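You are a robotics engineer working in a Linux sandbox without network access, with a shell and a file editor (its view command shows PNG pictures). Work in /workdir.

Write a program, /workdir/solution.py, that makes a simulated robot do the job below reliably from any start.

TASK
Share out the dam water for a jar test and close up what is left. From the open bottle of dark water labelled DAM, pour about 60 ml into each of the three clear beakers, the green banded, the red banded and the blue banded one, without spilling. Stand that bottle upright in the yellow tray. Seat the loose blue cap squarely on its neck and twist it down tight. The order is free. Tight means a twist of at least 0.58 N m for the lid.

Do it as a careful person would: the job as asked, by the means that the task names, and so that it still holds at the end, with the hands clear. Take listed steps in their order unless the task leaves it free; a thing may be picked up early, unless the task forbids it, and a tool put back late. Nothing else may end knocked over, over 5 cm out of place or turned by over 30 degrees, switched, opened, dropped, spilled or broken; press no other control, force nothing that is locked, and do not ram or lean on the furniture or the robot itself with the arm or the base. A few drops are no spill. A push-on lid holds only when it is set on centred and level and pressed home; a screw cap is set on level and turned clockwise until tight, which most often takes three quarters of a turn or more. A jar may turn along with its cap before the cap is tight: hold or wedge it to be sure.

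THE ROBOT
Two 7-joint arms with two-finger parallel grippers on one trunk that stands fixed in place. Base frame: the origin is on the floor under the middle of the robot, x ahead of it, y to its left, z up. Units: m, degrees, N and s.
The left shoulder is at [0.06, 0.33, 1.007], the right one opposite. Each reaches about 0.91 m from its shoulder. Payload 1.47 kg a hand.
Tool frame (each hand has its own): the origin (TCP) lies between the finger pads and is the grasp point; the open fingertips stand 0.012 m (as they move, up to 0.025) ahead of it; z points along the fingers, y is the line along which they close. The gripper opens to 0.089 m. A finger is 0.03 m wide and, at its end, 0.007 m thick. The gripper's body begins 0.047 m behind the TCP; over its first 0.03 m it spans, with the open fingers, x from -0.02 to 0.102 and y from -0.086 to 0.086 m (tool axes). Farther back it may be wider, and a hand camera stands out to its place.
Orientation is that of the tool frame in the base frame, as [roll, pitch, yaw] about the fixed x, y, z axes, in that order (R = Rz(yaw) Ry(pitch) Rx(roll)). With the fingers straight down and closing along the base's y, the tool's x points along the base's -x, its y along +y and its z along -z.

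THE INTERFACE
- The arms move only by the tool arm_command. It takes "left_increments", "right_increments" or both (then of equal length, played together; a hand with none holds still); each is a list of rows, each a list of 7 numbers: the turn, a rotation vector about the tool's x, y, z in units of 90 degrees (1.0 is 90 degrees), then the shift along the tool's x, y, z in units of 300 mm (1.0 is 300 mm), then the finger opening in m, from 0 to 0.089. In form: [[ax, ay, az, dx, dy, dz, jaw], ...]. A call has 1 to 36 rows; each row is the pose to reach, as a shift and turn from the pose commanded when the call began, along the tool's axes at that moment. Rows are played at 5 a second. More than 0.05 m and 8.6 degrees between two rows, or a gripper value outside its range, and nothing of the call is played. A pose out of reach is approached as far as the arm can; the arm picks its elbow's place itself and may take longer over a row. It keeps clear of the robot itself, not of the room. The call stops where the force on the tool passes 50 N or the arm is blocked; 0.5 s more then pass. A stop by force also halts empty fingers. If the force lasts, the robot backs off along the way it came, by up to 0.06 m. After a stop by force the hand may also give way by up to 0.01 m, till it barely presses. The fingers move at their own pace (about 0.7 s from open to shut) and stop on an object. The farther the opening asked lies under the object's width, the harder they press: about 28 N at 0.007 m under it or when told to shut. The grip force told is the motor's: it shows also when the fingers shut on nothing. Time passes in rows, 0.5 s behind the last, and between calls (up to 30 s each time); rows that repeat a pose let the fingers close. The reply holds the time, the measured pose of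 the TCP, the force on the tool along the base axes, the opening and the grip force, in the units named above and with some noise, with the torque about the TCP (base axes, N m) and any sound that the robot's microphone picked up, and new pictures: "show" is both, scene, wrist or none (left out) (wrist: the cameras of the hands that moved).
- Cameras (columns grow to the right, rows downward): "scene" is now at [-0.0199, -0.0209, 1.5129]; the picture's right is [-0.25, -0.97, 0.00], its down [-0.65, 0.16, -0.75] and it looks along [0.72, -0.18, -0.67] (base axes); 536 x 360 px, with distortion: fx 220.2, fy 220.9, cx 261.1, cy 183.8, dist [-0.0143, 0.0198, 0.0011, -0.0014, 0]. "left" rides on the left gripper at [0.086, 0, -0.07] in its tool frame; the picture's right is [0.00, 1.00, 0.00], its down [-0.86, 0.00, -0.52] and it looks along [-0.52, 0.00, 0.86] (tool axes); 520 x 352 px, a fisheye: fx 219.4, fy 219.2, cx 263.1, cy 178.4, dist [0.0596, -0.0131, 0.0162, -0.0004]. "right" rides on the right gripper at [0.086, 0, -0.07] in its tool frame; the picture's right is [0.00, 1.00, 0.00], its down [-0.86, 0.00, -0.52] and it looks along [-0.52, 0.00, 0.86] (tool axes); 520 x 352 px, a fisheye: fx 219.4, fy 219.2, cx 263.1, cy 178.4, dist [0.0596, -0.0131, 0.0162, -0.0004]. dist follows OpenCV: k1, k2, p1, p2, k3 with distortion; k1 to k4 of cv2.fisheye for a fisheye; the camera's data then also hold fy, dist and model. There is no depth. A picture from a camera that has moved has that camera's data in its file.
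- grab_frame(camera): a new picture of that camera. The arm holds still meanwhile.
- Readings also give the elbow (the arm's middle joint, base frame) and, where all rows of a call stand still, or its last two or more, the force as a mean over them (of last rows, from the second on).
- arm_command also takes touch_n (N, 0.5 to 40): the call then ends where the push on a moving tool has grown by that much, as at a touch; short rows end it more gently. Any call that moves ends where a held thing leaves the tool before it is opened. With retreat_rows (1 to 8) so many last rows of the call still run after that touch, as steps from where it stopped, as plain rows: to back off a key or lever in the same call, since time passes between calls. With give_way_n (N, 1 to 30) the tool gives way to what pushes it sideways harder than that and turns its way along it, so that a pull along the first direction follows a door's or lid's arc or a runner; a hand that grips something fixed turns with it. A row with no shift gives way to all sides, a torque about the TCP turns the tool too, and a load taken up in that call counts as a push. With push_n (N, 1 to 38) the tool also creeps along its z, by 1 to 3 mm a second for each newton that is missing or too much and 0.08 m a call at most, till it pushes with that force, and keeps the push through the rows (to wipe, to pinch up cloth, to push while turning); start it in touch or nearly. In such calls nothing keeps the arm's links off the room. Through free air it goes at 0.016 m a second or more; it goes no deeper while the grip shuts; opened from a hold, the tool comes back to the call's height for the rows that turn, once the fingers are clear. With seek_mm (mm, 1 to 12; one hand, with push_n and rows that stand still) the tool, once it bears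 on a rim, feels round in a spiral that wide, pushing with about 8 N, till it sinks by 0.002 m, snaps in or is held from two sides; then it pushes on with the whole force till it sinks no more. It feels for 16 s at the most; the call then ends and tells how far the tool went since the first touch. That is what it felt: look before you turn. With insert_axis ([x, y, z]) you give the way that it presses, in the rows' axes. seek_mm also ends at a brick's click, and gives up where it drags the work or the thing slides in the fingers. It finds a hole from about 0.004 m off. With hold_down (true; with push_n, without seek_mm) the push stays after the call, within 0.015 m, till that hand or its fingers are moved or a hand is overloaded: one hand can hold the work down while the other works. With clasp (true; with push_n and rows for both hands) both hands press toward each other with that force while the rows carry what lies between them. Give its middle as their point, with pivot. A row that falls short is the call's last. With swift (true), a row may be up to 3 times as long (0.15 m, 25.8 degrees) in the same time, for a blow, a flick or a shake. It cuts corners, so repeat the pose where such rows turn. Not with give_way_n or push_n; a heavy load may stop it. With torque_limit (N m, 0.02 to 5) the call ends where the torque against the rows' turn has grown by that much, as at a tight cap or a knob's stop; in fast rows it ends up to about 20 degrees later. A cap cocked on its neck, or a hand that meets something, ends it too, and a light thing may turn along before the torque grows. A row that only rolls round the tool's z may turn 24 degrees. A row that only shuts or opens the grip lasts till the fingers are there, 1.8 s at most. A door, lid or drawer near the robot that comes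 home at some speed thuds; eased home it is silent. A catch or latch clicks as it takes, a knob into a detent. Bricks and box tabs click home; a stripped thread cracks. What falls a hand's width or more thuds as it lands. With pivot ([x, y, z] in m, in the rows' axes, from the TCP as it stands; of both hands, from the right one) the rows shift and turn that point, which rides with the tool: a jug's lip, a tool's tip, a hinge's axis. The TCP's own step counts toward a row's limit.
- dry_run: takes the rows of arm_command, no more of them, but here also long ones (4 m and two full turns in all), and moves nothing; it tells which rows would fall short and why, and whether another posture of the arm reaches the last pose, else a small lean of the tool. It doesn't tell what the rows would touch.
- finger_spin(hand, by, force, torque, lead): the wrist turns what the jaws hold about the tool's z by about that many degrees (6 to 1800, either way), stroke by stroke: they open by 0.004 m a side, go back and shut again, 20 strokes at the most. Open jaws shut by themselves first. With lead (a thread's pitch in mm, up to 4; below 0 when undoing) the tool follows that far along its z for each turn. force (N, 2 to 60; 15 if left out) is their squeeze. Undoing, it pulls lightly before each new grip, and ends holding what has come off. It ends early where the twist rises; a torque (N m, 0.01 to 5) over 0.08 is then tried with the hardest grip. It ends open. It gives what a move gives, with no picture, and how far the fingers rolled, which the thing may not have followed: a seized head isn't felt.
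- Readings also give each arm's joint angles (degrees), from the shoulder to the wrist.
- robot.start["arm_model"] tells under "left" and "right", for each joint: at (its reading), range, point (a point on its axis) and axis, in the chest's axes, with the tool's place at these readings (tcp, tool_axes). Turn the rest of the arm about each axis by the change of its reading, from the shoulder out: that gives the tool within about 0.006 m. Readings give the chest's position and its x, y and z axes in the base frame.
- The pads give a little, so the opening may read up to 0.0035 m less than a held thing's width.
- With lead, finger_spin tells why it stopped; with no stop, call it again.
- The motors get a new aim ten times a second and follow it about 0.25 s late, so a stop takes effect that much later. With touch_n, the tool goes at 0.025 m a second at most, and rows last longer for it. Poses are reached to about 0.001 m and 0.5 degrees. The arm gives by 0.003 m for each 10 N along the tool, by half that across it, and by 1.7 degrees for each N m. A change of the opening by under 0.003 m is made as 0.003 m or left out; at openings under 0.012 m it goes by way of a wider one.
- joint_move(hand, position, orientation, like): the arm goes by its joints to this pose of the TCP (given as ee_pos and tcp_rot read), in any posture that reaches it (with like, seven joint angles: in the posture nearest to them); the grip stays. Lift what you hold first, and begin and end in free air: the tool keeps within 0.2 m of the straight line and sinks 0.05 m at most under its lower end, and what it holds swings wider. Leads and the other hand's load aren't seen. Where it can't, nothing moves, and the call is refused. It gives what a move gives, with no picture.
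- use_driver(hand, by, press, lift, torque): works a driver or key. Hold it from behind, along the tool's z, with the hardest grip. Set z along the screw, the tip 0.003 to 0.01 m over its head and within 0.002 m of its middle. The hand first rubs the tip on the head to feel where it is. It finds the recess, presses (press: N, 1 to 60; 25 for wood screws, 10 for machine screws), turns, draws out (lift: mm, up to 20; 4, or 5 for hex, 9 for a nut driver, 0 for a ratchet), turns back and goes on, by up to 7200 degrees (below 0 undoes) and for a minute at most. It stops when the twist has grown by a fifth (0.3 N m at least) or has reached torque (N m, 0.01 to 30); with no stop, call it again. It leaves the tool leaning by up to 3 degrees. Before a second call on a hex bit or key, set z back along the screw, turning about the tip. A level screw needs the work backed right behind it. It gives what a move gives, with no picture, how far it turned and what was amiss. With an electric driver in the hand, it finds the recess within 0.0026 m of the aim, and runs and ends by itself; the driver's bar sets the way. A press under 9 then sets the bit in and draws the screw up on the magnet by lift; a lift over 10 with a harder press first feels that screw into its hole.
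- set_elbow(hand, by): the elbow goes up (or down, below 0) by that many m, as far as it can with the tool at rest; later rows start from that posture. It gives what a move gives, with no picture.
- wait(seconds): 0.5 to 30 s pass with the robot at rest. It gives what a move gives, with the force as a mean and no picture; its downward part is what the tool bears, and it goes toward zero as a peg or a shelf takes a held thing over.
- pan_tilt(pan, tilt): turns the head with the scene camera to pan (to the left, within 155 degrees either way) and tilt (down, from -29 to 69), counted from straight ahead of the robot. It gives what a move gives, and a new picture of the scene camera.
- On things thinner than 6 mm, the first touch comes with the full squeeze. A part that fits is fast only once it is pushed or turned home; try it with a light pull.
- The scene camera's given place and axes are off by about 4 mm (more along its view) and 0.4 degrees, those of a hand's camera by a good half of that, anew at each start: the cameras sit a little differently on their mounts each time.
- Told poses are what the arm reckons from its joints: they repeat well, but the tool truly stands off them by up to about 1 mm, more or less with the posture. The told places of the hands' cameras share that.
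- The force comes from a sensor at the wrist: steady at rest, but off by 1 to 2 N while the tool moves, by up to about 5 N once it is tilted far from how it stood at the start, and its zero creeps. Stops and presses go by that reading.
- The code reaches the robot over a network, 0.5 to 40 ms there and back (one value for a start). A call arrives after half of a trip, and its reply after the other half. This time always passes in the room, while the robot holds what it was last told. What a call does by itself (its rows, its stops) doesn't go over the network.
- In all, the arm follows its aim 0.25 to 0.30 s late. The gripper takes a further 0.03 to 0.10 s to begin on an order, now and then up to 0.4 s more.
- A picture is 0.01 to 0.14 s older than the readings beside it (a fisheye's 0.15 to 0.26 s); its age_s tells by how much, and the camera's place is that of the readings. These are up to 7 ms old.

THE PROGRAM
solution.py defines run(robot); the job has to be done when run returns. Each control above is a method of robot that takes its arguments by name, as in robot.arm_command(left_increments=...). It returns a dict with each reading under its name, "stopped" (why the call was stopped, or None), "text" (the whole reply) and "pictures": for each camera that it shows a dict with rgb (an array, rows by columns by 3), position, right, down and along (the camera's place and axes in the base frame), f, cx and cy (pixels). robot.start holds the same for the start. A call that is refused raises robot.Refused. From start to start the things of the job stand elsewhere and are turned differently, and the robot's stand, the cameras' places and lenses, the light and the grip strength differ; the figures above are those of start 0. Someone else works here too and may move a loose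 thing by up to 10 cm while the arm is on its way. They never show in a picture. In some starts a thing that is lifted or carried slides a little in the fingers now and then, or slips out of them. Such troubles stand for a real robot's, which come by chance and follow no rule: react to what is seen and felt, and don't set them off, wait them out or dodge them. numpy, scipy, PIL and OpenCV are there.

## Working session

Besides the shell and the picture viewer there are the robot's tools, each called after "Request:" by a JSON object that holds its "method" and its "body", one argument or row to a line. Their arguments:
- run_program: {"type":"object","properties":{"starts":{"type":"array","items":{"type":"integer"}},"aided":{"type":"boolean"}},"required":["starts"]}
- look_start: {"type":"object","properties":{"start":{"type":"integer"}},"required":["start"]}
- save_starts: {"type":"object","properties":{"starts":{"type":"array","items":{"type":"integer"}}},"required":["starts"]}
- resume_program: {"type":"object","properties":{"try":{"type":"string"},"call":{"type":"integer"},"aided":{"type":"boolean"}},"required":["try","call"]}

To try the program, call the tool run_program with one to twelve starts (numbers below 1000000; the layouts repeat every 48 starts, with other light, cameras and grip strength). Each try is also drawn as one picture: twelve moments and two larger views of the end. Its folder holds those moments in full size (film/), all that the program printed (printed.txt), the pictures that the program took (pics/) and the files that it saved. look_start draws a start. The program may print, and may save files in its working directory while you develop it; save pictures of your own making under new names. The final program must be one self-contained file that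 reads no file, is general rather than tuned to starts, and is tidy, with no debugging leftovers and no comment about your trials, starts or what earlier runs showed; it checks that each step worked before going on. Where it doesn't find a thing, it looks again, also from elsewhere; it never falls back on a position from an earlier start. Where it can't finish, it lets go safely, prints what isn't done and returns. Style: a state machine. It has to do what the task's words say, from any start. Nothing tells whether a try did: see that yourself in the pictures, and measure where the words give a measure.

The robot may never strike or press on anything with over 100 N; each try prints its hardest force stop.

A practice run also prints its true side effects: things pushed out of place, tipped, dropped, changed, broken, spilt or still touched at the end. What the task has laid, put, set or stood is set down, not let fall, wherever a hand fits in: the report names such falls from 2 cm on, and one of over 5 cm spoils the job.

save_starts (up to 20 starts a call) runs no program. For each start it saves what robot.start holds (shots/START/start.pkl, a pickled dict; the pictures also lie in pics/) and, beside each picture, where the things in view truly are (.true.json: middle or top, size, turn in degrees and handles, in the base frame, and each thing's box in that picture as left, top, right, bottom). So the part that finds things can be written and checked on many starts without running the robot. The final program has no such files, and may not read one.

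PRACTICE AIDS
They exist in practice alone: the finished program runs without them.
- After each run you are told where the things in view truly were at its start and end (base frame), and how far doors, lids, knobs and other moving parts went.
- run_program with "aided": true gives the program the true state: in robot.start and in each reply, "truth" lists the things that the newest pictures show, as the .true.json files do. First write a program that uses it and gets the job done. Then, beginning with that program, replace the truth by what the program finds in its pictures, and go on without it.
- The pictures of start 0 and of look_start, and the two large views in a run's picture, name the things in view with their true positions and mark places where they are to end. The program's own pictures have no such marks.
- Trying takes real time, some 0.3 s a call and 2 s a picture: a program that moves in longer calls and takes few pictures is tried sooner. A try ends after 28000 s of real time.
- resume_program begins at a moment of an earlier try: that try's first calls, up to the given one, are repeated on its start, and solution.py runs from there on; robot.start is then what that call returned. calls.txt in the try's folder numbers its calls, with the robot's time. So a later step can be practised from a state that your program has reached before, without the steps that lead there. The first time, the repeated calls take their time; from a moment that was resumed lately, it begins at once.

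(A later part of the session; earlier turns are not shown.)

```bash
cd /workdir/dev; cat p4_hand.py
```

```text
# --------------------------------------------------------------------------- moving

class Stuck(Exception):
    """A step can't be done as things stand."""


class NoWay(Stuck):
    """A hand can't get to a thing."""


class Hand:
    """One arm of the robot: its readings, what it holds, and its moves to poses of the base frame."""

    WIDTHS = {'bottle': 2 * BOTTLE_R, 'cap': 2 * CAP_R}

    def __init__(self, robot, name):
        start = robot.start
        chest = Pose(np.array(start['chest position']), np.array(start['chest axes']).T)
        self.robot, self.name, self.side = robot, name, 1 if name == 'left' else -1
        self.model = ArmModel(start['arm_model'][name], chest)
        self.jaw, self.load, self.grip = OPEN, None, None
        self.first_grip = self.drum = self.lie = None
        self.way_in, self.goals = [], []
        self.note(start)

    def note(self, reply):
        """Take this arm's readings from a reply."""
        angles = reply[f'{self.name}_tcp_rot']
        self.pose = Pose(np.array(reply[f'{self.name}_ee_pos']),
                         Rotation.from_euler('xyz', angles, degrees=True).as_matrix())
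        self.posture = np.radians(reply[f'{self.name}_joint angles'])
        self.width = reply[f'{self.name}_width']
        if self.load and not self.holds(self.load):
            lost, self.load = self.load, None
            raise Stuck(f'the {lost} has left the {self.name} hand')
        return reply

    def holds(self, thing):
        return -0.005 < self.width - self.WIDTHS[thing] < 0.003

    def bearing(self, place):
        """The heading from the shoulder to a place."""
        shoulder = self.model.points[0]
        return math.degrees(math.atan2(place[1] - shoulder[1], place[0] - shoulder[0]))

    def repeats(self, goal):
        """How often the hand has set out anew for about the same goal."""
        tries = sum(apart(goal.p, each.p) < 0.025 and np.abs(goal.R - each.R).max() < 0.1 for each in self.goals)
        return max(tries - 1, 0)

    def frame_for(self, grip):
        """The pose of a thing that the hand has in a grip."""
        axes = self.pose.R @ grip.R.T
        return Pose(self.pose.p - axes @ grip.p, axes)

    def load_height(self):
        """How high over the bench the held thing's foot is."""
        return self.frame_for(self.grip).p[2] - BENCH

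    def balls(self, with_load=True):
        on_tool = np.r_[fingertip_balls(self.width), hand_balls(self.width),
                        load_balls(self.load if with_load else None, self.grip)]
        balls = self.model.balls(self.posture[None], on_tool)[0]
        balls[:len(on_tool), :3] = on_tool[:, :3] @ self.pose.R.T + self.pose.p
        return balls

    def rows(self, poses):
        here = self.pose
        rows = [np.r_[Rotation.from_matrix(here.R.T @ pose.R).as_rotvec() / (math.pi / 2),
                      (pose.p - here.p) @ here.R / 0.3, self.jaw].tolist() for pose in poses]
        return {f'{self.name}_increments': rows}

    def play(self, poses, **options):
        return self.note(self.robot.arm_command(**self.rows(poses), **options))

    def reaches(self, route):
        return 'every row is in reach' in self.robot.dry_run(**self.rows(route))['text']

    def move(self, *route, step=0.03, swing=7.0, rest=1, within=0.008):
        """Go through free air along straight lines."""
        poses = path([self.pose, *route], step, swing)[1:] + [route[-1]] * rest
        for first in range(0, len(poses), MOST_ROWS):
            stopped = self.play(poses[first:first + MOST_ROWS])['stopped']
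            if stopped:
                raise Stuck(f'the {self.name} hand was stopped: {stopped}')
        if np.linalg.norm(self.pose.p - route[-1].p) > within:
            raise Stuck(f'the {self.name} hand fell short')

    def swing(self, pose, posture=None):
        """Go by the joints from one free pose to another."""
        if posture is None:
            posture = self.model.postures_for(stacked([pose]))[0]
        if np.abs(posture - self.posture).max() > 0.03:
            angles = Rotation.from_matrix(pose.R).as_euler('xyz', degrees=True)
            self.note(self.robot.joint_move(hand=self.name, position=pose.p.tolist(), orientation=angles.tolist(),
                                            like=np.degrees(posture).tolist()))

    def feel(self, rise, force):
        """Go gently up (or down, below zero) until a force resists; whether one did."""
        poses = between(self.pose, shifted(self.pose, UP * rise), max(0.0015, abs(rise) / MOST_ROWS), 1)
        return bool(self.play(poses, touch_n=force)['stopped'])

    def set_jaw(self, jaw):
        self.jaw = jaw
        self.play([self.pose] * 3)

    def close_on(self, thing, grip, drum=None):
        """Grip a thing; with the name of its blue drum, also note where the camera sees that."""
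        self.set_jaw(self.WIDTHS[thing] - 0.015)
        if not self.holds(thing):
            raise Stuck(f'the {self.name} hand has not got the {thing}')
        self.load, self.grip, self.first_grip, self.drum = thing, grip, grip, drum
        if drum:
            self.lie = self.see_drum(self.picture())

    def see_drum(self, picture):
        lie = see_held(picture, self.frame_for(self.grip), self.drum, may_tip=self.load == 'bottle')
        if lie is None:
            raise Stuck(f'the {self.load} is not seen between the fingers')
        return lie

    def has_slid(self, picture, least=0.0015, depth_share=0.3):
        """Whether a carried thing has slid or tipped in the fingers; if so, the grip is brought up to date.

        The camera judges distance less well than direction, so only a share of a shift in depth counts.
        """
        if not (self.load and self.drum):
            return False
        lie, top = self.see_drum(picture), UP * BLUE_DRUMS[self.drum][0]
        slide, pitch = (lie.shift - self.lie.shift) * (1, 0, 1), lie.pitch - self.lie.pitch
        sight = top - self.grip.p - self.grip.R @ CAMERA
        in_depth = sight * (slide @ sight) / (sight @ sight)
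        if np.linalg.norm(slide - (1 - depth_share) * in_depth) < least:
            return False
        print(f'  the {self.load} has slid by {1000 * np.linalg.norm(slide):.0f} mm')
        back = turn(LEFT, -pitch)
        self.grip = carried(self.grip, Pose(top - back @ (top + slide), back))
        return True

    def check_grip(self):
        if np.linalg.norm(self.grip.p - self.first_grip.p) > 0.012:
            raise Stuck(f'the {self.load} has slid too far and has to be gripped anew')

    def twists_by(self, torque):
        """Whether what is between the fingers withstands a clockwise torque without turning far."""
        jaw = self.jaw
        self.set_jaw(0.02)
        start, twist = self.pose, 0.0
        rest = np.array(self.play([start] * 3)[f'{self.name}_moment'])
        for _ in range(10):
            reply = self.play([Pose(self.pose.p, self.pose.R @ turn(UP, 0.7))] * 3)
            twist = (rest - reply[f'{self.name}_moment']) @ start.R[:, 2]
            if twist > torque:
                break
        self.set_jaw(jaw)
        print(f'  the cap bears a twist of {twist:.2f} N m')
        return twist > torque

    def spin(self, by, **options):
        """Turn the cap between the fingers stroke by stroke; how far, and whether it then bound."""
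        reply = self.robot.finger_spin(hand=self.name, by=by, force=20, lead=math.copysign(LEAD, by), **options)
        self.note(reply)
        self.jaw = self.width
        return reply['fingers rolled'], 'rose to the torque' in reply['text']

    def let_go(self):
        """Open the fingers; less wide when they point down, as round the cap, where room is scarce."""
        self.load = None
        self.set_jaw(CAP_JAW if self.pose.R[2, 2] < -0.8 else OPEN)

    def wait(self, seconds):
        self.note(self.robot.wait(seconds=seconds))

    def eye(self):
        return self.pose.p + self.pose.R @ CAMERA

    def picture(self):
        """A new picture, placed by the tool's own reading so that what it shows fits the tool's moves."""
        return {**self.robot.grab_frame(camera=self.name)['pictures'][self.name], 'position': self.eye()}
```

```bash
cd /workdir/dev; cat p5_job.py
```

```text
# --------------------------------------------------------------------------- the job

VIEWPOINTS = (((0.47, 0.28, 1.18), 35), ((0.53, 0.16, 1.20), 45), ((0.53, 0.50, 1.20), 45))
PARKED = ((0.38, 0.58, 1.20), 35)
BURST = 40.0
TOUCH, PULL = 4, 8      # the forces that tell that a load stands, and that the cap is fast on the neck
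SNUG, TWIST = 0.2, 0.72  # the torques (N m) for running the cap down and for twisting it home
HANDING_OVER = -4.5     # the worth of an errand that has to be left to the other hand
LEAST_THREAD = 100      # a cap that binds after fewer degrees is cocked
VISITS = {'survey': 10, 'recover': 10, 'take_bottle': 14, 'pour': 30, 'set_down': 10}   # else 6 each


Station = namedtuple('Station', 'worth capper grips')


def mirrored(hand, spot):
    """A pose that is given for the left hand as place and dip, for either hand."""
    (x, y, z), dip = spot
    return Pose(np.array([x, hand.side * y, z]), tool_frame(0, dip))


def best_worth(plans):
    return plans[0].worth if plans else -math.inf


def best_at_places(plans):
    """The best worth among the plans for each place."""
    return {tuple(plan.detail.place): plan.worth for plan in reversed(plans)}


def true_centre(looks, height):
    """A circle's place from two looks (tool pose, eye, place as seen) with the tool rolled between.

    The camera sits a little off its told place.  That error turns with the tool; the circle doesn't.
    """
    design, seen = [], []
    for pose, eye, place in looks:
        sight = above(place, height) - eye
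        onto_level = np.eye(3) - np.outer(sight, UP) / sight[2]
        design.append(np.c_[np.eye(2), (onto_level @ pose.R)[:2, :2]])
        seen.append(place)
    fit = np.linalg.solve(np.concatenate(design), np.concatenate(seen))
    return fit[:2], float(np.linalg.norm(fit[2:]))


class Job:
    """The state machine: each state is a method that does one step and names the next state."""

    def __init__(self, robot):
        self.robot = robot
        self.hands = [Hand(robot, 'right'), Hand(robot, 'left')]
        self.room = Room()
        self.shares = dict.fromkeys(BEAKERS, 0.0)
        self.water, self.gauged = KEPT[1], False    # until some of it is gauged, the most there can be
        self.cap, self.turned = 'loose', 0.0
        self.bad_spots = []
        self.carrier = self.capper = self.cap_grips = None

    def run(self):
        state, visits = 'survey', Counter()
        while state != 'finish':
            visits[state] += 1
            state = self.attempt(state if visits[state] <= VISITS.get(state, 6) else 'give_up')
        self.report()

    def attempt(self, state):
        print(state)
        try:
            return getattr(self, state)()
        except (Stuck, self.robot.Refused) as trouble:
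            print(f'  {trouble}')
            if isinstance(trouble, NoWay) and state in ('steady_bottle', 'seat_cap', 'tighten'):
                self.bad_spots.append(self.room.places['bottle'])
            return 'recover'

    def report(self):
        missing = [f'the {beaker} beaker has {self.shares[beaker]:.0f} ml' for beaker in self.unfilled()]
        missing += [] if self.cap == 'tight' else ['the cap is not tight']
        missing += [] if self.in_tray() else ['the bottle is not in the tray']
        print('Not done: ' + '; '.join(missing) if missing else 'Done.')

    # ----- what is known

    def unfilled(self):
        return [beaker for beaker in BEAKERS if self.shares[beaker] < SHARE - 8]

    def in_tray(self):
        places = self.room.places
        return 'bottle' in places and 'tray' in places and self.room.beyond_tray(places['bottle']) < -0.04

    def other(self, hand):
        return self.hands[1 - self.hands.index(hand)]

    def next_step(self):
        """The state that goes on with the job while both hands are empty."""
        if self.unfilled():
            return 'take_bottle'
        if self.cap == 'tight':
            return 'finish' if self.in_tray() else 'take_bottle'
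        stations = self.capping_stations([self.room.places['bottle']])
        if not stations:
            return 'take_bottle'
        _, self.capper, self.cap_grips = stations.popitem()[1]
        return 'take_cap' if self.cap == 'loose' else 'steady_bottle'

    # ----- looking

    def view(self, hand):
        """A hand's picture; a slide of the carried bottle that it shows counts as a change of the room."""
        view = View(hand.picture(), hand.balls())
        if hand.has_slid(view.pic) and hand.load == 'bottle':
            self.room.changes += 1
        return view

    def drum(self):
        return 'bottle' if self.cap == 'loose' else 'closed'

    def take_in(self, view):
        """Note the things that stand in a view; their sightings by name."""
        room, seen = self.room, {}

        def note(name, sighted):
            if sighted:
                seen[name] = sighted
                room.note(name, sighted)

        for colour, sighted in see_beakers(view, room.strip(), room.places).items():
            note(colour, sighted)
        if 'bottle' in room.places or all(hand.load != 'bottle' for hand in self.hands):
            note('bottle', see_blue(view, room.strip(), self.drum(), room.places))
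        if self.cap == 'loose' and all(hand.load != 'cap' for hand in self.hands):
            note('cap', see_blue(view, room.strip(), 'cap', room.places))
        note('tray', see_tray([view], room.strip(), 0.62))
        return seen

    def look(self, hand):
        return self.take_in(self.view(hand))

    def sees_change(self, hand):
        """Look; whether a thing has been moved or the carried bottle has slid."""
        changes = self.room.changes
        self.look(hand)
        return self.room.changes != changes

    def still_there(self, hand, name, place, within):
        """Look; whether a thing is seen within a distance of its place and nothing has been moved."""
        changes = self.room.changes
        seen = self.look(hand).get(name)
        if seen is None:
            raise Stuck(f'the {name} is not in sight')
        self.room.places[name] = seen.place
        return self.room.changes == changes and apart(seen.place, place) < within

    # ----- planning

    def imagine(self, hand, ways, jaw, **load):
        return foresee(self.room, hand, ways, 'there', jaw, **load)

    def plan(self, hand, ways, start, jaw, touches):
        """The best way from where the hand is, or None.  A way that keeps failing yields to others."""
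        ways = (way._replace(bonus=way.bonus - 2 * hand.repeats(way.route[-1])) for way in ways)
        plans = foresee(self.room, hand, ways, start, jaw, hand.load, hand.grip, touches, self.other(hand))
        return next((plan for plan in plans[:6] if start == 'swing' or hand.reaches(plan.route)), None)

    def plan_approach(self, hand, ways, jaw, touches):
        """Swing a parked hand near a thing and look at it; then the best of its ways from there."""
        if hand.load is None and hand.pose.p[2] > BENCH + FREE_H - 0.01:
            plan = self.plan(hand, ways(), 'swing', jaw, touches)
            if plan:
                with contextlib.suppress(self.robot.Refused):
                    hand.swing(plan.route[0], plan.posture)
                self.look(hand)
        plan = self.plan(hand, ways(), 'here', jaw, touches)
        if plan is None:
            raise NoWay(f'the {hand.name} hand has no clear way to the {touches[0]}')
        if hand.load is None and hand.jaw != jaw:
            hand.set_jaw(jaw)
        hand.goals.append(plan.route[-1])
        return plan

    def free_spots(self):
        """Places on the front of the bench with room round them, away from where a step has failed."""
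        room = self.room
        others = [place for name, place in room.places.items() if name != 'tray'] + self.bad_spots
        spots = itertools.product(room.edge + np.array([0.045, 0.075, 0.11, 0.15, 0.20]), np.arange(-0.40, 0.45, 0.035))
        return [spot for spot in spots
                if room.beyond_tray(spot) > 0.055 and all(apart(spot, place) > 0.095 for place in others)]

    def grasp_worths(self, hand, spots, grips, lift):
        ways = (way for spot in spots for way in ways_to_grasp(hand, spot, grips, lift))
        return best_at_places(self.imagine(hand, ways, OPEN, touches=('bottle',)))

    def capping_stations(self, spots):
        """The spots where one hand can cap the bottle while the other steadies it.

        If there is none, then those where a leaning hand can at least seat the cap.
        """
        stations = self.stations_for(spots, CAP_GRIPS)
        return stations or (self.stations_for(spots, CAP_GRIPS[-1:]) if self.cap == 'loose' else {})

    def stations_for(self, spots, grips):
        stations = {}
        for capper in self.hands:
            fetch = 0.0
            if self.cap == 'loose':
                ways = ways_from_above(capper, self.room.places['cap'], CAP_H, 0.0, grips)
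                fetch = best_worth(self.imagine(capper, ways, CAP_JAW, touches=('cap',)))
            if fetch == -math.inf:
                continue
            near = [spot for spot in spots if apart(spot, capper.model.points[0]) < 0.85
                    and all(apart(spot, bad) > 0.05 for bad in self.bad_spots)]
            ways = (way for spot in near
                    for way in ways_from_above(capper, spot, CLOSED_H + CAP_H, CLOSED_H, grips[:1]))
            caps = best_at_places(self.imagine(capper, ways, CAP_JAW, touches=('bottle',)))
            for spot, hold in self.grasp_worths(self.other(capper), caps, STEADY_GRIPS, 0.0).items():
                station = Station(fetch + caps[spot] + hold, capper, grips)
                if spot not in stations or station.worth > stations[spot].worth:
                    stations[spot] = station
        return stations

    def pouring_ways(self, hand, grip, beaker):
        last = tilt_keeping(self.water + self.shares[beaker] - SHARE - (25 if self.gauged else 85))
        return ways_to_pour(hand, grip, beaker, self.room.places[beaker], last)

    def tray_ways(self, hand, grip):
        x, y, yaw = self.room.places['tray']
        for offset in itertools.product((0.0, -0.035, 0.035), (0.0, -0.02, 0.02)):
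            place = (x, y) + turn(UP, yaw)[:2, :2] @ offset
            yield from ways_to_set(hand, grip, place, TRAY_FLOOR, -15 * math.hypot(*offset))

    def pouring_worth(self, hand, beaker):
        grip = CARRY_GRIPS[0][0]
        return best_worth(self.imagine(hand, self.pouring_ways(hand, grip, beaker), 2 * BOTTLE_R,
                                       load='bottle', grip=grip, touches=(beaker,)))

    def fitness(self, hand):
        """How well a hand can take the bottle and do with it what is left to do."""
        grasps = self.grasp_worths(hand, [self.room.places['bottle']], CARRY_GRIPS, CARRY_H)
        errands = [self.pouring_worth(hand, beaker) for beaker in self.unfilled()]
        if self.cap == 'tight':
            grip = CARRY_GRIPS[0][0]
            errands.append(best_worth(self.imagine(hand, self.tray_ways(hand, grip), OPEN,
                                                   load='bottle', grip=grip, touches=('bottle',))))
        return max(grasps.values(), default=-math.inf) + sum(max(worth, HANDING_OVER) for worth in errands)

    # ----- parts of steps

    def park(self, hand):
        hand.swing(mirrored(hand, PARKED))

    def back_off(self, hand):
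        """Draw a hand back: by the way it came to the bottle, else along its fingers, up and towards its shoulder."""
        if hand.load is None:
            hand.let_go()
        if hand.way_in and np.linalg.norm(hand.pose.p - hand.way_in[-1].p) < 0.01:
            hand.move(*hand.way_in[-2::-1])
            return
        if hand.pose.p[2] < BENCH + 0.17:
            hand.move(shifted(hand.pose, -hand.pose.R[:, 2] * 0.04), within=1.0)
        for height, inward, aside in ((0.17, 0.03, 0.0), (FREE_H + 0.02, 0.07, 0.06)):
            pose = hand.pose
            if pose.p[2] < BENCH + height:
                by = np.array([0, hand.side * aside, 0]) - heading(hand.bearing(pose.p)) * inward
                hand.move(Pose(above(pose.p + by, height), pose.R), within=1.0)

    def grasp_bottle(self, hand, grips, lift):
        """Bring the open fingers round the bottle, looking on the way; the plan, or None if it has moved."""
        places = self.room.places
        plan = self.plan_approach(hand, lambda: ways_to_grasp(hand, places['bottle'], grips, lift), OPEN, ('bottle',))
        high, near, at, _ = plan.route
        hand.move(high)
        if not self.still_there(hand, 'bottle', plan.detail.place, 0.012):
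            return None
        frame = Pose(above(places['bottle'], 0.0), at.R @ plan.detail.grip.R.T)
        changes = self.room.changes
        for pose, step in ((near, 0.03), (at, 0.015)):
            hand.move(shifted(pose, frame.p - above(plan.detail.place, 0.0)), step=step)
            view = self.view(hand)
            self.take_in(view)
            lie = see_held(view.pic, frame, self.drum())
            if lie is None or np.linalg.norm(lie.shift) > 0.016 or self.room.changes != changes:
                hand.move(near, high)
                return None
            frame = shifted(frame, frame.R @ lie.shift * (1, 1, 0))
        hand.way_in = [high, near, hand.pose]
        return plan

    def come_over(self, hand, name, top, height, grips):
        """Centre the hand over a round thing by two looks; (pose to go down to, grip), or None."""
        places = self.room.places
        plan = self.plan_approach(hand, lambda: ways_from_above(hand, places[name], top, height, grips),
                                  CAP_JAW, (name,))
        high, first, second, near, at = plan.route

        def aimed(pose):
            return shifted(pose, np.r_[places[name] - plan.detail.place, 0])

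        looks = []
        for route in ((high, first), (second,)):
            hand.move(*map(aimed, route), rest=2)
            if not self.still_there(hand, name, places[name], 0.012):
                hand.move(high)
                return None
            looks.append((hand.pose, hand.eye(), places[name]))
        places[name], error = true_centre(looks, top)
        if error > 0.008:
            hand.move(high)
            return None
        grip = hand.grip if hand.load else plan.detail.grip
        at = shifted(aimed(at), at.R @ grip.R.T @ (grip.p - plan.detail.grip.p))
        hand.move(shifted(at, near.p - plan.route[-1].p), step=0.02, rest=2)
        return at, grip

    def put_down(self, hand, plan):
        """Carry the load to a plan's place, lower it by touch until it stands, let go and leave.

        The hand looks shortly before the place and right over it, and gives the plan up (False)
        if things are no longer as it thought.
        """
        over, at, near, high = plan.route
        load, place = hand.load, plan.detail.place
        hand.goals.append(high)
        on_way = [pose for pose in between(hand.pose, over, 0.02, 5) if apart(pose.p, over.p) > 0.2]
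        for pose in (*on_way[-1:], over):
            hand.move(pose, step=0.02)
            if self.sees_change(hand):
                return False
        hand.move(shifted(at, UP * (TRAY_H + 0.006)), step=0.02)
        if not hand.feel(-TRAY_H - 0.018, TOUCH) or hand.pose.p[2] > at.p[2] + 0.010:
            self.bad_spots.append(place)
            hand.move(over)
            raise Stuck(f'the {load} finds no footing')
        hand.let_go()
        self.room.note(load, Sighting(place, 1.0))
        hand.move(near, high)
        self.look(hand)
        return True

    # ----- the states

    def survey(self):
        """Find everything anew with both hands' cameras, from more viewpoints if need be."""
        room = self.room = Room()
        wanted = {'bottle', 'tray', *BEAKERS} | ({'cap'} if self.cap == 'loose' else set())
        for viewpoint in VIEWPOINTS:
            for hand in self.hands:
                hand.swing(mirrored(hand, viewpoint))
            views = [self.view(hand) for hand in self.hands]
            room.edge = room.edge or see_bench_edge(views)
            for view in views:
                self.take_in(view)
            tray = see_tray(views, room.strip(), 0.55)
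            if tray:
                room.note('tray', tray)
            if wanted <= set(room.places):
                return self.next_step()
        raise Stuck('not found: ' + ', '.join(sorted(wanted - set(room.places))))

    def take_bottle(self):
        """Pick the bottle up with the hand that can do most with it."""
        hand = self.carrier = max(self.hands, key=self.fitness)
        self.park(self.other(hand))
        plan = self.grasp_bottle(hand, CARRY_GRIPS, CARRY_H)
        if plan is None:
            return 'take_bottle'
        hand.close_on('bottle', plan.detail.grip, self.drum())
        self.room.forget('bottle')
        hand.move(shifted(hand.pose, UP * CARRY_H), step=0.015)
        self.look(hand)
        return 'pour' if self.unfilled() else 'stand_in_tray' if self.cap == 'tight' else 'set_down'

    def pour(self):
        """Give one beaker its share, taking the hardest one in reach first, while the tilt is least."""
        hand, places = self.carrier, self.room.places
        hand.check_grip()
        plans = [self.plan(hand, self.pouring_ways(hand, hand.grip, beaker), 'here', hand.width, (beaker,))
                 for beaker in self.unfilled()]
        if not all(plans):      # the bottle has to change hands: leave to the other one what it does better
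            plans = [plan for plan in plans
                     if plan and plan.worth > self.pouring_worth(self.other(hand), plan.detail.beaker) - 0.5]
        plan = min(plans, key=lambda plan: plan.worth, default=None)
        if plan is None:
            return 'set_down'
        spout, (upright, peek) = plan.detail, plan.route[:2]
        aimed = places[spout.beaker]
        hand.goals.append(plan.route[-1])
        hand.move(upright, peek, step=0.02, swing=5)
        try:
            if self.still_there(hand, spout.beaker, aimed, 0.012):
                self.fill(hand, spout)
        finally:
            if hand.load:
                hand.move(peek, upright, step=0.02)
        return 'pour'

    def fill(self, hand, spout):
        """Pour in bursts; after each the bottle is tipped back and the water in the beaker is read."""
        beaker, place = spout.beaker, self.room.places[spout.beaker]
        tilt = TILTS[0]

        def tip(to, swing):
            nonlocal tilt
            tilts = np.linspace(tilt, to, max(1, math.ceil(abs(to - tilt) / swing)) + 1)[1:]
            hand.move(*(tipped(hand.grip, place, spout, each) for each in tilts), swing=8)
            tilt = to

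        hand.move(tipped(hand.grip, place, spout, tilt), step=0.02, swing=5)
        try:
            tip(np.clip(tilt_keeping(self.water) - 10, tilt, GAUGE_TILT), 4)
            if self.sees_change(hand):
                return
            for _ in range(8):
                before = self.shares[beaker]
                wanted = min(SHARE - before, BURST)
                if wanted < 4:
                    break
                steepest = tilt_keeping(self.water - wanted - lagging(wanted))
                tip(max(tilt, tilt_keeping(self.water + 10)), 4)
                tip(steepest, 1.2)
                hand.wait(DWELL)
                tip(min(steepest - 10, GAUGE_TILT), 4)
                hand.wait(1.5)
                picture = hand.picture()
                seen = see_water(View(picture, hand.balls()), place)
                poured = wanted if seen is None else max(seen - before, 0.0)
                self.shares[beaker] += poured
                self.water -= poured
                print(f'  the {beaker} beaker has {self.shares[beaker]:.0f} ml')
                if hand.has_slid(picture) or seen is None:
                    break
                self.learn(poured, steepest)
        finally:
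            if hand.load:
                tip(TILTS[0], 5)

    def learn(self, poured, steepest):
        """What is left in the bottle follows from a burst's tilt and, once water has run, from the sum too."""
        by_tilt = kept_at(steepest) + lagging(poured)
        self.water = (by_tilt + self.water) / 2 if self.gauged else by_tilt
        self.gauged = self.gauged or poured > 8

    def set_down(self):
        """Stand the bottle on the bench where it can be capped, or else where the other hand can take it."""
        hand, spots = self.carrier, self.free_spots()
        if self.unfilled() or self.cap == 'tight':
            worths = self.grasp_worths(self.other(hand), spots, CARRY_GRIPS[:1], CARRY_H)
        else:
            worths = {spot: station.worth for spot, station in self.capping_stations(spots).items()}
        ways = (way for spot, worth in worths.items() for way in ways_to_set(hand, hand.grip, spot, bonus=worth))
        plan = self.plan(hand, ways, 'here', OPEN, ('bottle',))
        if plan is None:
            raise Stuck('no place to set the bottle down')
        return self.next_step() if self.put_down(hand, plan) else 'set_down'

    def take_cap(self):
        """Pick the cap up squarely and hold it ready beside the bottle."""
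        hand = self.capper
        self.park(self.other(hand))
        found = self.come_over(hand, 'cap', CAP_H, 0.0, self.cap_grips)
        if found is None:
            return self.next_step()
        at, grip = found
        hand.move(at, step=0.008, rest=2)
        hand.close_on('cap', grip, 'cap')
        self.room.forget('cap')
        plan = self.plan(hand, ways_to_wait(hand, grip, self.room.places['bottle']), 'here', hand.width, ('cap',))
        if plan is None:
            raise Stuck('no way to carry the cap')
        hand.move(*plan.route, step=0.02)
        return 'steady_bottle'

    def steady_bottle(self):
        """Hold the standing bottle low down, so that it can't shift or turn under the cap."""
        hand = self.other(self.capper)
        if self.capper.load is None:
            self.park(self.capper)
        plan = self.grasp_bottle(hand, STEADY_GRIPS, 0.0)
        if plan is None:
            return 'steady_bottle'
        hand.close_on('bottle', plan.detail.grip)
        return 'seat_cap' if self.cap == 'loose' else 'tighten'

    def seat_cap(self):
        """Lower the cap onto the neck and press it on; if it stays on the rim, feel round for the fit."""
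        hand = self.capper
        hand.check_grip()
        found = self.come_over(hand, 'bottle', RING_H, SEATED_H, ((hand.grip, 0.0),))
        if found is None:
            return 'seat_cap'
        clear, down = shifted(hand.pose, UP * 0.02), (-UP @ hand.pose.R).tolist()
        hand.move(shifted(found[0], UP * (MOUTH_H - SEATED_H + 0.004)), step=0.005, rest=2)
        hand.feel(SEATED_H - MOUTH_H - 0.010, TOUCH)
        for feeling in ({}, {'seek_mm': 4}):
            hand.play([hand.pose] * 6, push_n=7, insert_axis=down, **feeling)
            hand.has_slid(hand.picture(), least=0.003, depth_share=0.0)     # cap and neck ring merge in the picture
            if hand.load_height() < SEATED_H + 0.004:
                break
        if hand.load_height() < SEATED_H + 0.004 or hand.feel(0.015, PULL):
            hand.let_go()
            self.cap, self.turned = 'seated', 0.0
        hand.move(clear, step=0.015, within=0.02)
        if self.cap == 'loose':
            return 'seat_cap'
        return 'tighten' if self.cap_grips is CAP_GRIPS else 'leave_bottle'

    def tighten(self):
        """Run the cap down its thread lightly, twist it home, and prove the twist at the wrist."""
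        hand = self.capper
        found = self.come_over(hand, 'bottle', SEATED_H + CAP_H, SEATED_H, CAP_GRIPS[:1])
        if found is None:
            return 'tighten'
        hand.move(found[0], step=0.008, rest=2)
        for torque in (SNUG, TWIST, TWIST):
            turned, bound = hand.spin(720, torque=torque)
            self.turned += turned
            if bound and self.turned < LEAST_THREAD:
                return 'unscrew'
            if bound and torque > TIGHT and hand.twists_by(TIGHT + 0.06):
                self.cap = 'tight'
                break
        hand.let_go()
        hand.move(shifted(hand.pose, UP * 0.045), step=0.015, within=0.02)
        return 'leave_bottle' if self.cap == 'tight' else 'tighten'

    def unscrew(self):
        """Undo a cap that has bound too soon; it is then put down, to be gripped squarely anew."""
        hand = self.capper
        hand.spin(-540)
        if not hand.holds('cap'):
            raise Stuck('the cap does not come off')
        hand.close_on('cap', CAP_GRIPS[0][0])
        self.cap = 'loose'
        return 'recover'

    def leave_bottle(self):
        """Take first the upper hand away from the standing bottle, then the one that steadies it."""
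        holder = self.other(self.capper)
        self.back_off(self.capper)
        self.park(self.capper)
        holder.let_go()
        self.back_off(holder)
        return self.next_step()

    def stand_in_tray(self):
        """Stand the closed bottle in the tray; the survey that follows shows whether it is there."""
        hand = self.carrier
        plan = self.plan(hand, self.tray_ways(hand, hand.grip), 'here', OPEN, ('bottle',))
        if plan is None:
            return 'set_down'
        return 'survey' if self.put_down(hand, plan) else 'stand_in_tray'

    def recover(self):
        """Lift the hands clear and put down what they carry, to start afresh."""
        for hand in sorted(self.hands, key=lambda hand: -hand.pose.p[2]):
            if hand.load and hand.load_height() < 0.004:
                hand.let_go()
            elif hand.load == 'cap' and hand.feel(0.015, PULL):
                hand.let_go()
                self.cap = 'seated'
            if hand.load != 'bottle':
                self.back_off(hand)
        for hand in sorted(self.hands, key=lambda hand: hand.load is not None):
            if hand.load:
                ways = (way for spot in self.free_spots() for way in ways_to_set(hand, hand.grip, spot))
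                plan = self.plan(hand, ways, 'here', CAP_JAW if hand.load == 'cap' else OPEN, (hand.load,))
                if plan is None:
                    raise Stuck(f'no place to put the {hand.load} down')
                if not self.put_down(hand, plan):
                    return 'recover'
            self.park(hand)
        return 'survey'

    def give_up(self):
        """Leave everything standing safely when a step keeps failing."""
        for _ in range(3):
            if self.attempt('recover') != 'recover':
                break
        return 'finish'


def run(robot):
    Job(robot).run()
```

```bash
cd /workdir/runs; cat 029_start3046/printed.txt | tail -50; ls 029_start3046/pics | tail -30; ls 030_start3038/pics; cat 030_start3038/printed.txt | tail; cat ../dev/lib.py
```

```text
take_bottle
pour
  the red beaker has 16 ml
  the red beaker has 54 ml
  the red beaker has 56 ml
  the red beaker has 67 ml
  the bottle has slid by 4 mm
pour
  the green beaker has 47 ml
  the green beaker has 65 ml
pour
  the bottle has slid by 7 mm
pour
  the blue beaker has 42 ml
  the blue beaker has 59 ml
pour
set_down
  the bottle has slid by 6 mm
set_down
take_cap
steady_bottle
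seat_cap
tighten
  the cap bears a twist of 0.65 N m
leave_bottle
take_bottle
  the bottle is not seen between the fingers
recover
  the bottle is not seen between the fingers
recover
  the bottle is not seen between the fingers
recover
  the bottle is not seen between the fingers
recover
  the bottle is not seen between the fingers
recover
  the bottle is not seen between the fingers
recover
  the bottle is not seen between the fingers
recover
  the bottle is not seen between the fingers
recover
  the bottle is not seen between the fingers
recover
  the bottle has slid by 13 mm
recover
  the bottle has slid by 22 mm
give_up
recover
Not done: the bottle is not in the tray
209_left.json
209_left.png
211_left.json
211_left.png
214_left.json
214_left.png
218_left.json
218_left.png
222_left.json
222_left.png
226_left.json
226_left.png
230_left.json
230_left.png
234_left.json
234_left.png
239_left.json
239_left.png
243_left.json
243_left.png
247_left.json
247_left.png
251_left.json
251_left.png
255_left.json
255_left.png
259_left.json
259_left.png
265_left.json
265_left.png
196_left.json
196_left.png
197_right.json
197_right.png
199_left.json
199_left.png
200_right.json
200_right.png
202_left.json
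202_left.png
203_right.json
203_right.png
right_tcp_rot: [179.8, -55.0, 0.2]
right_ft_force: [0.1, -0.8, 0.1]
right_mean force: [0.12, -0.83, 0.08]
right_moment: [0.08, 0.0, 0.09]
right_width: 0.0887
right_finger_force: 0.0
right_joint angles: [-58.7, -38.4, -0.2, 132.2, 52.1, 62.6, -74.3]
right_elbow: [-0.0132, -0.21, 1.2689]
chest position: [0.0, 0.0001, 1.0069]
chest axes: [[
import json,glob,sys,time,pickle,os
from truth import truth
for f in ('p0_head.py','p1_vision.py','p2_model.py','p3_ways.py','p4_hand.py','p5_job.py'):
    exec(compile(open('/workdir/dev/'+f).read(),f,'exec'))
np.set_printoptions(precision=4,suppress=True,linewidth=160)
def load(f):
    f=f[:-4] if f.endswith('.png') else f
    p=json.load(open(f+'.json'))
    for k in ('position','right','down','along','dist'): p[k]=np.array(p[k],float)
    p['rgb']=cv2.imread(f+'.png')[:,:,::-1].copy(); return p
def tool_of(p):
    C=np.array([[0,1,0],[-0.8563,0,-0.5166],[-0.5166,0,0.8563]]).T
    R=np.array([p['right'],p['down'],p['along']]).T@C.T
    R=Rotation.from_matrix(R).as_matrix()
    return Pose(p['position']-R@CAMERA,R)
def frame_of(p,grip):
    t=tool_of(p); A=t.R@grip.R.T; return Pose(t.p-A@grip.p,A)
def own_balls(p,w,load=None,grip=None):
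    t=tool_of(p); B=np.r_[fingertip_balls(w),hand_balls(w),load_balls(load,grip)]; B[:,:3]=B[:,:3]@t.R.T+t.p; return B
def draw(p,pts,col=(0,255,0),im=None,sc=2):
    if im is None: im=cv2.resize(p['rgb'][:,:,::-1].copy(),None,fx=sc,fy=sc,interpolation=cv2.INTER_CUBIC)
    for u,v in View(p).pixels(pts): 
        if abs(u)<2000 and abs(v)<2000: cv2.circle(im,(int((u+.5)*sc),int((v+.5)*sc)),1,col,-1)
    return im
```

```bash
cd /workdir/runs; python3 ../mont.py /tmp/a.png 3 1.0 029_start3046/pics/211_left.png 029_start3046/pics/214_left.png 029_start3046/pics/255_left.png; cat ../mont.py
```

```text
import sys,cv2,numpy as np
def mont(files,out,cols=3,scale=1.0):
    ims=[cv2.imread(f) for f in files]
    ims=[cv2.resize(i,None,fx=scale,fy=scale,interpolation=cv2.INTER_CUBIC) for i in ims]
    h=max(i.shape[0] for i in ims); w=max(i.shape[1] for i in ims)
    rows=(len(ims)+cols-1)//cols
    M=np.zeros((rows*h,cols*w,3),np.uint8)
    for k,i in enumerate(ims):
        M[k//cols*h:k//cols*h+i.shape[0],k%cols*w:k%cols*w+i.shape[1]]=i
    cv2.imwrite(out,M)
if __name__=='__main__':
    mont(sys.argv[4:],sys.argv[1],int(sys.argv[2]),float(sys.argv[3]))
```

View /tmp/a.png

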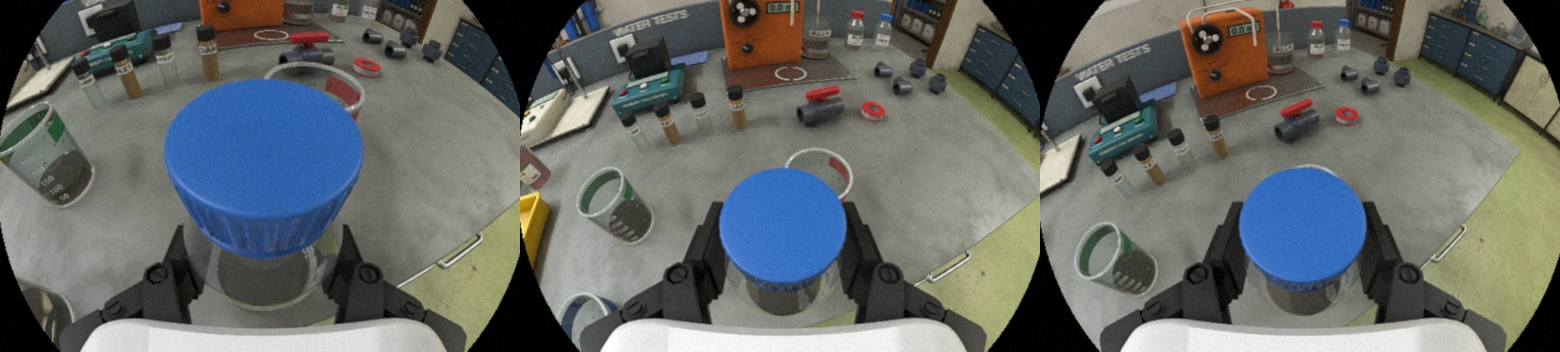

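```bash
cd /workdir/runs; python3 ../mont.py /tmp/b.png 2 1.4 030_start3038/pics/196_left.png 030_start3038/pics/197_right.png 030_start3038/pics/199_left.png 030_start3038/pics/200_right.png; ls 029_start3038 029_start3038/film; cat 029_start3038/calls.txt | sed -n 150,175p
```

```text
029_start3038:
calls.txt
film
film.png
pics
printed.txt
solution.py

029_start3038/film:
00_0s.png
01_27s.png
02_46s.png
03_70s.png
04_97s.png
05_125s.png
06_156s.png
07_199s.png
08_271s.png
09_337s.png
10_396s.png
11_480s.png
150 263.8 s arm_command
151 268.6 s joint_move
152 270.8 s joint_move
153 270.8 s grab_frame
154 271.1 s dry_run
155 272.5 s arm_command
156 273.4 s arm_command
157 273.4 s grab_frame
158 275.5 s arm_command
159 275.5 s grab_frame
160 277.8 s arm_command
161 277.8 s grab_frame
162 279.7 s arm_command
163 279.7 s grab_frame
164 281.6 s arm_command
165 282.8 s arm_command
166 284.4 s arm_command
167 285.5 s arm_command
168 287.1 s arm_command
169 289.0 s joint_move
170 291.6 s joint_move
171 294.1 s joint_move
172 294.2 s grab_frame
173 294.2 s grab_frame
174 296.4 s joint_move
175 297.7 s joint_move
```

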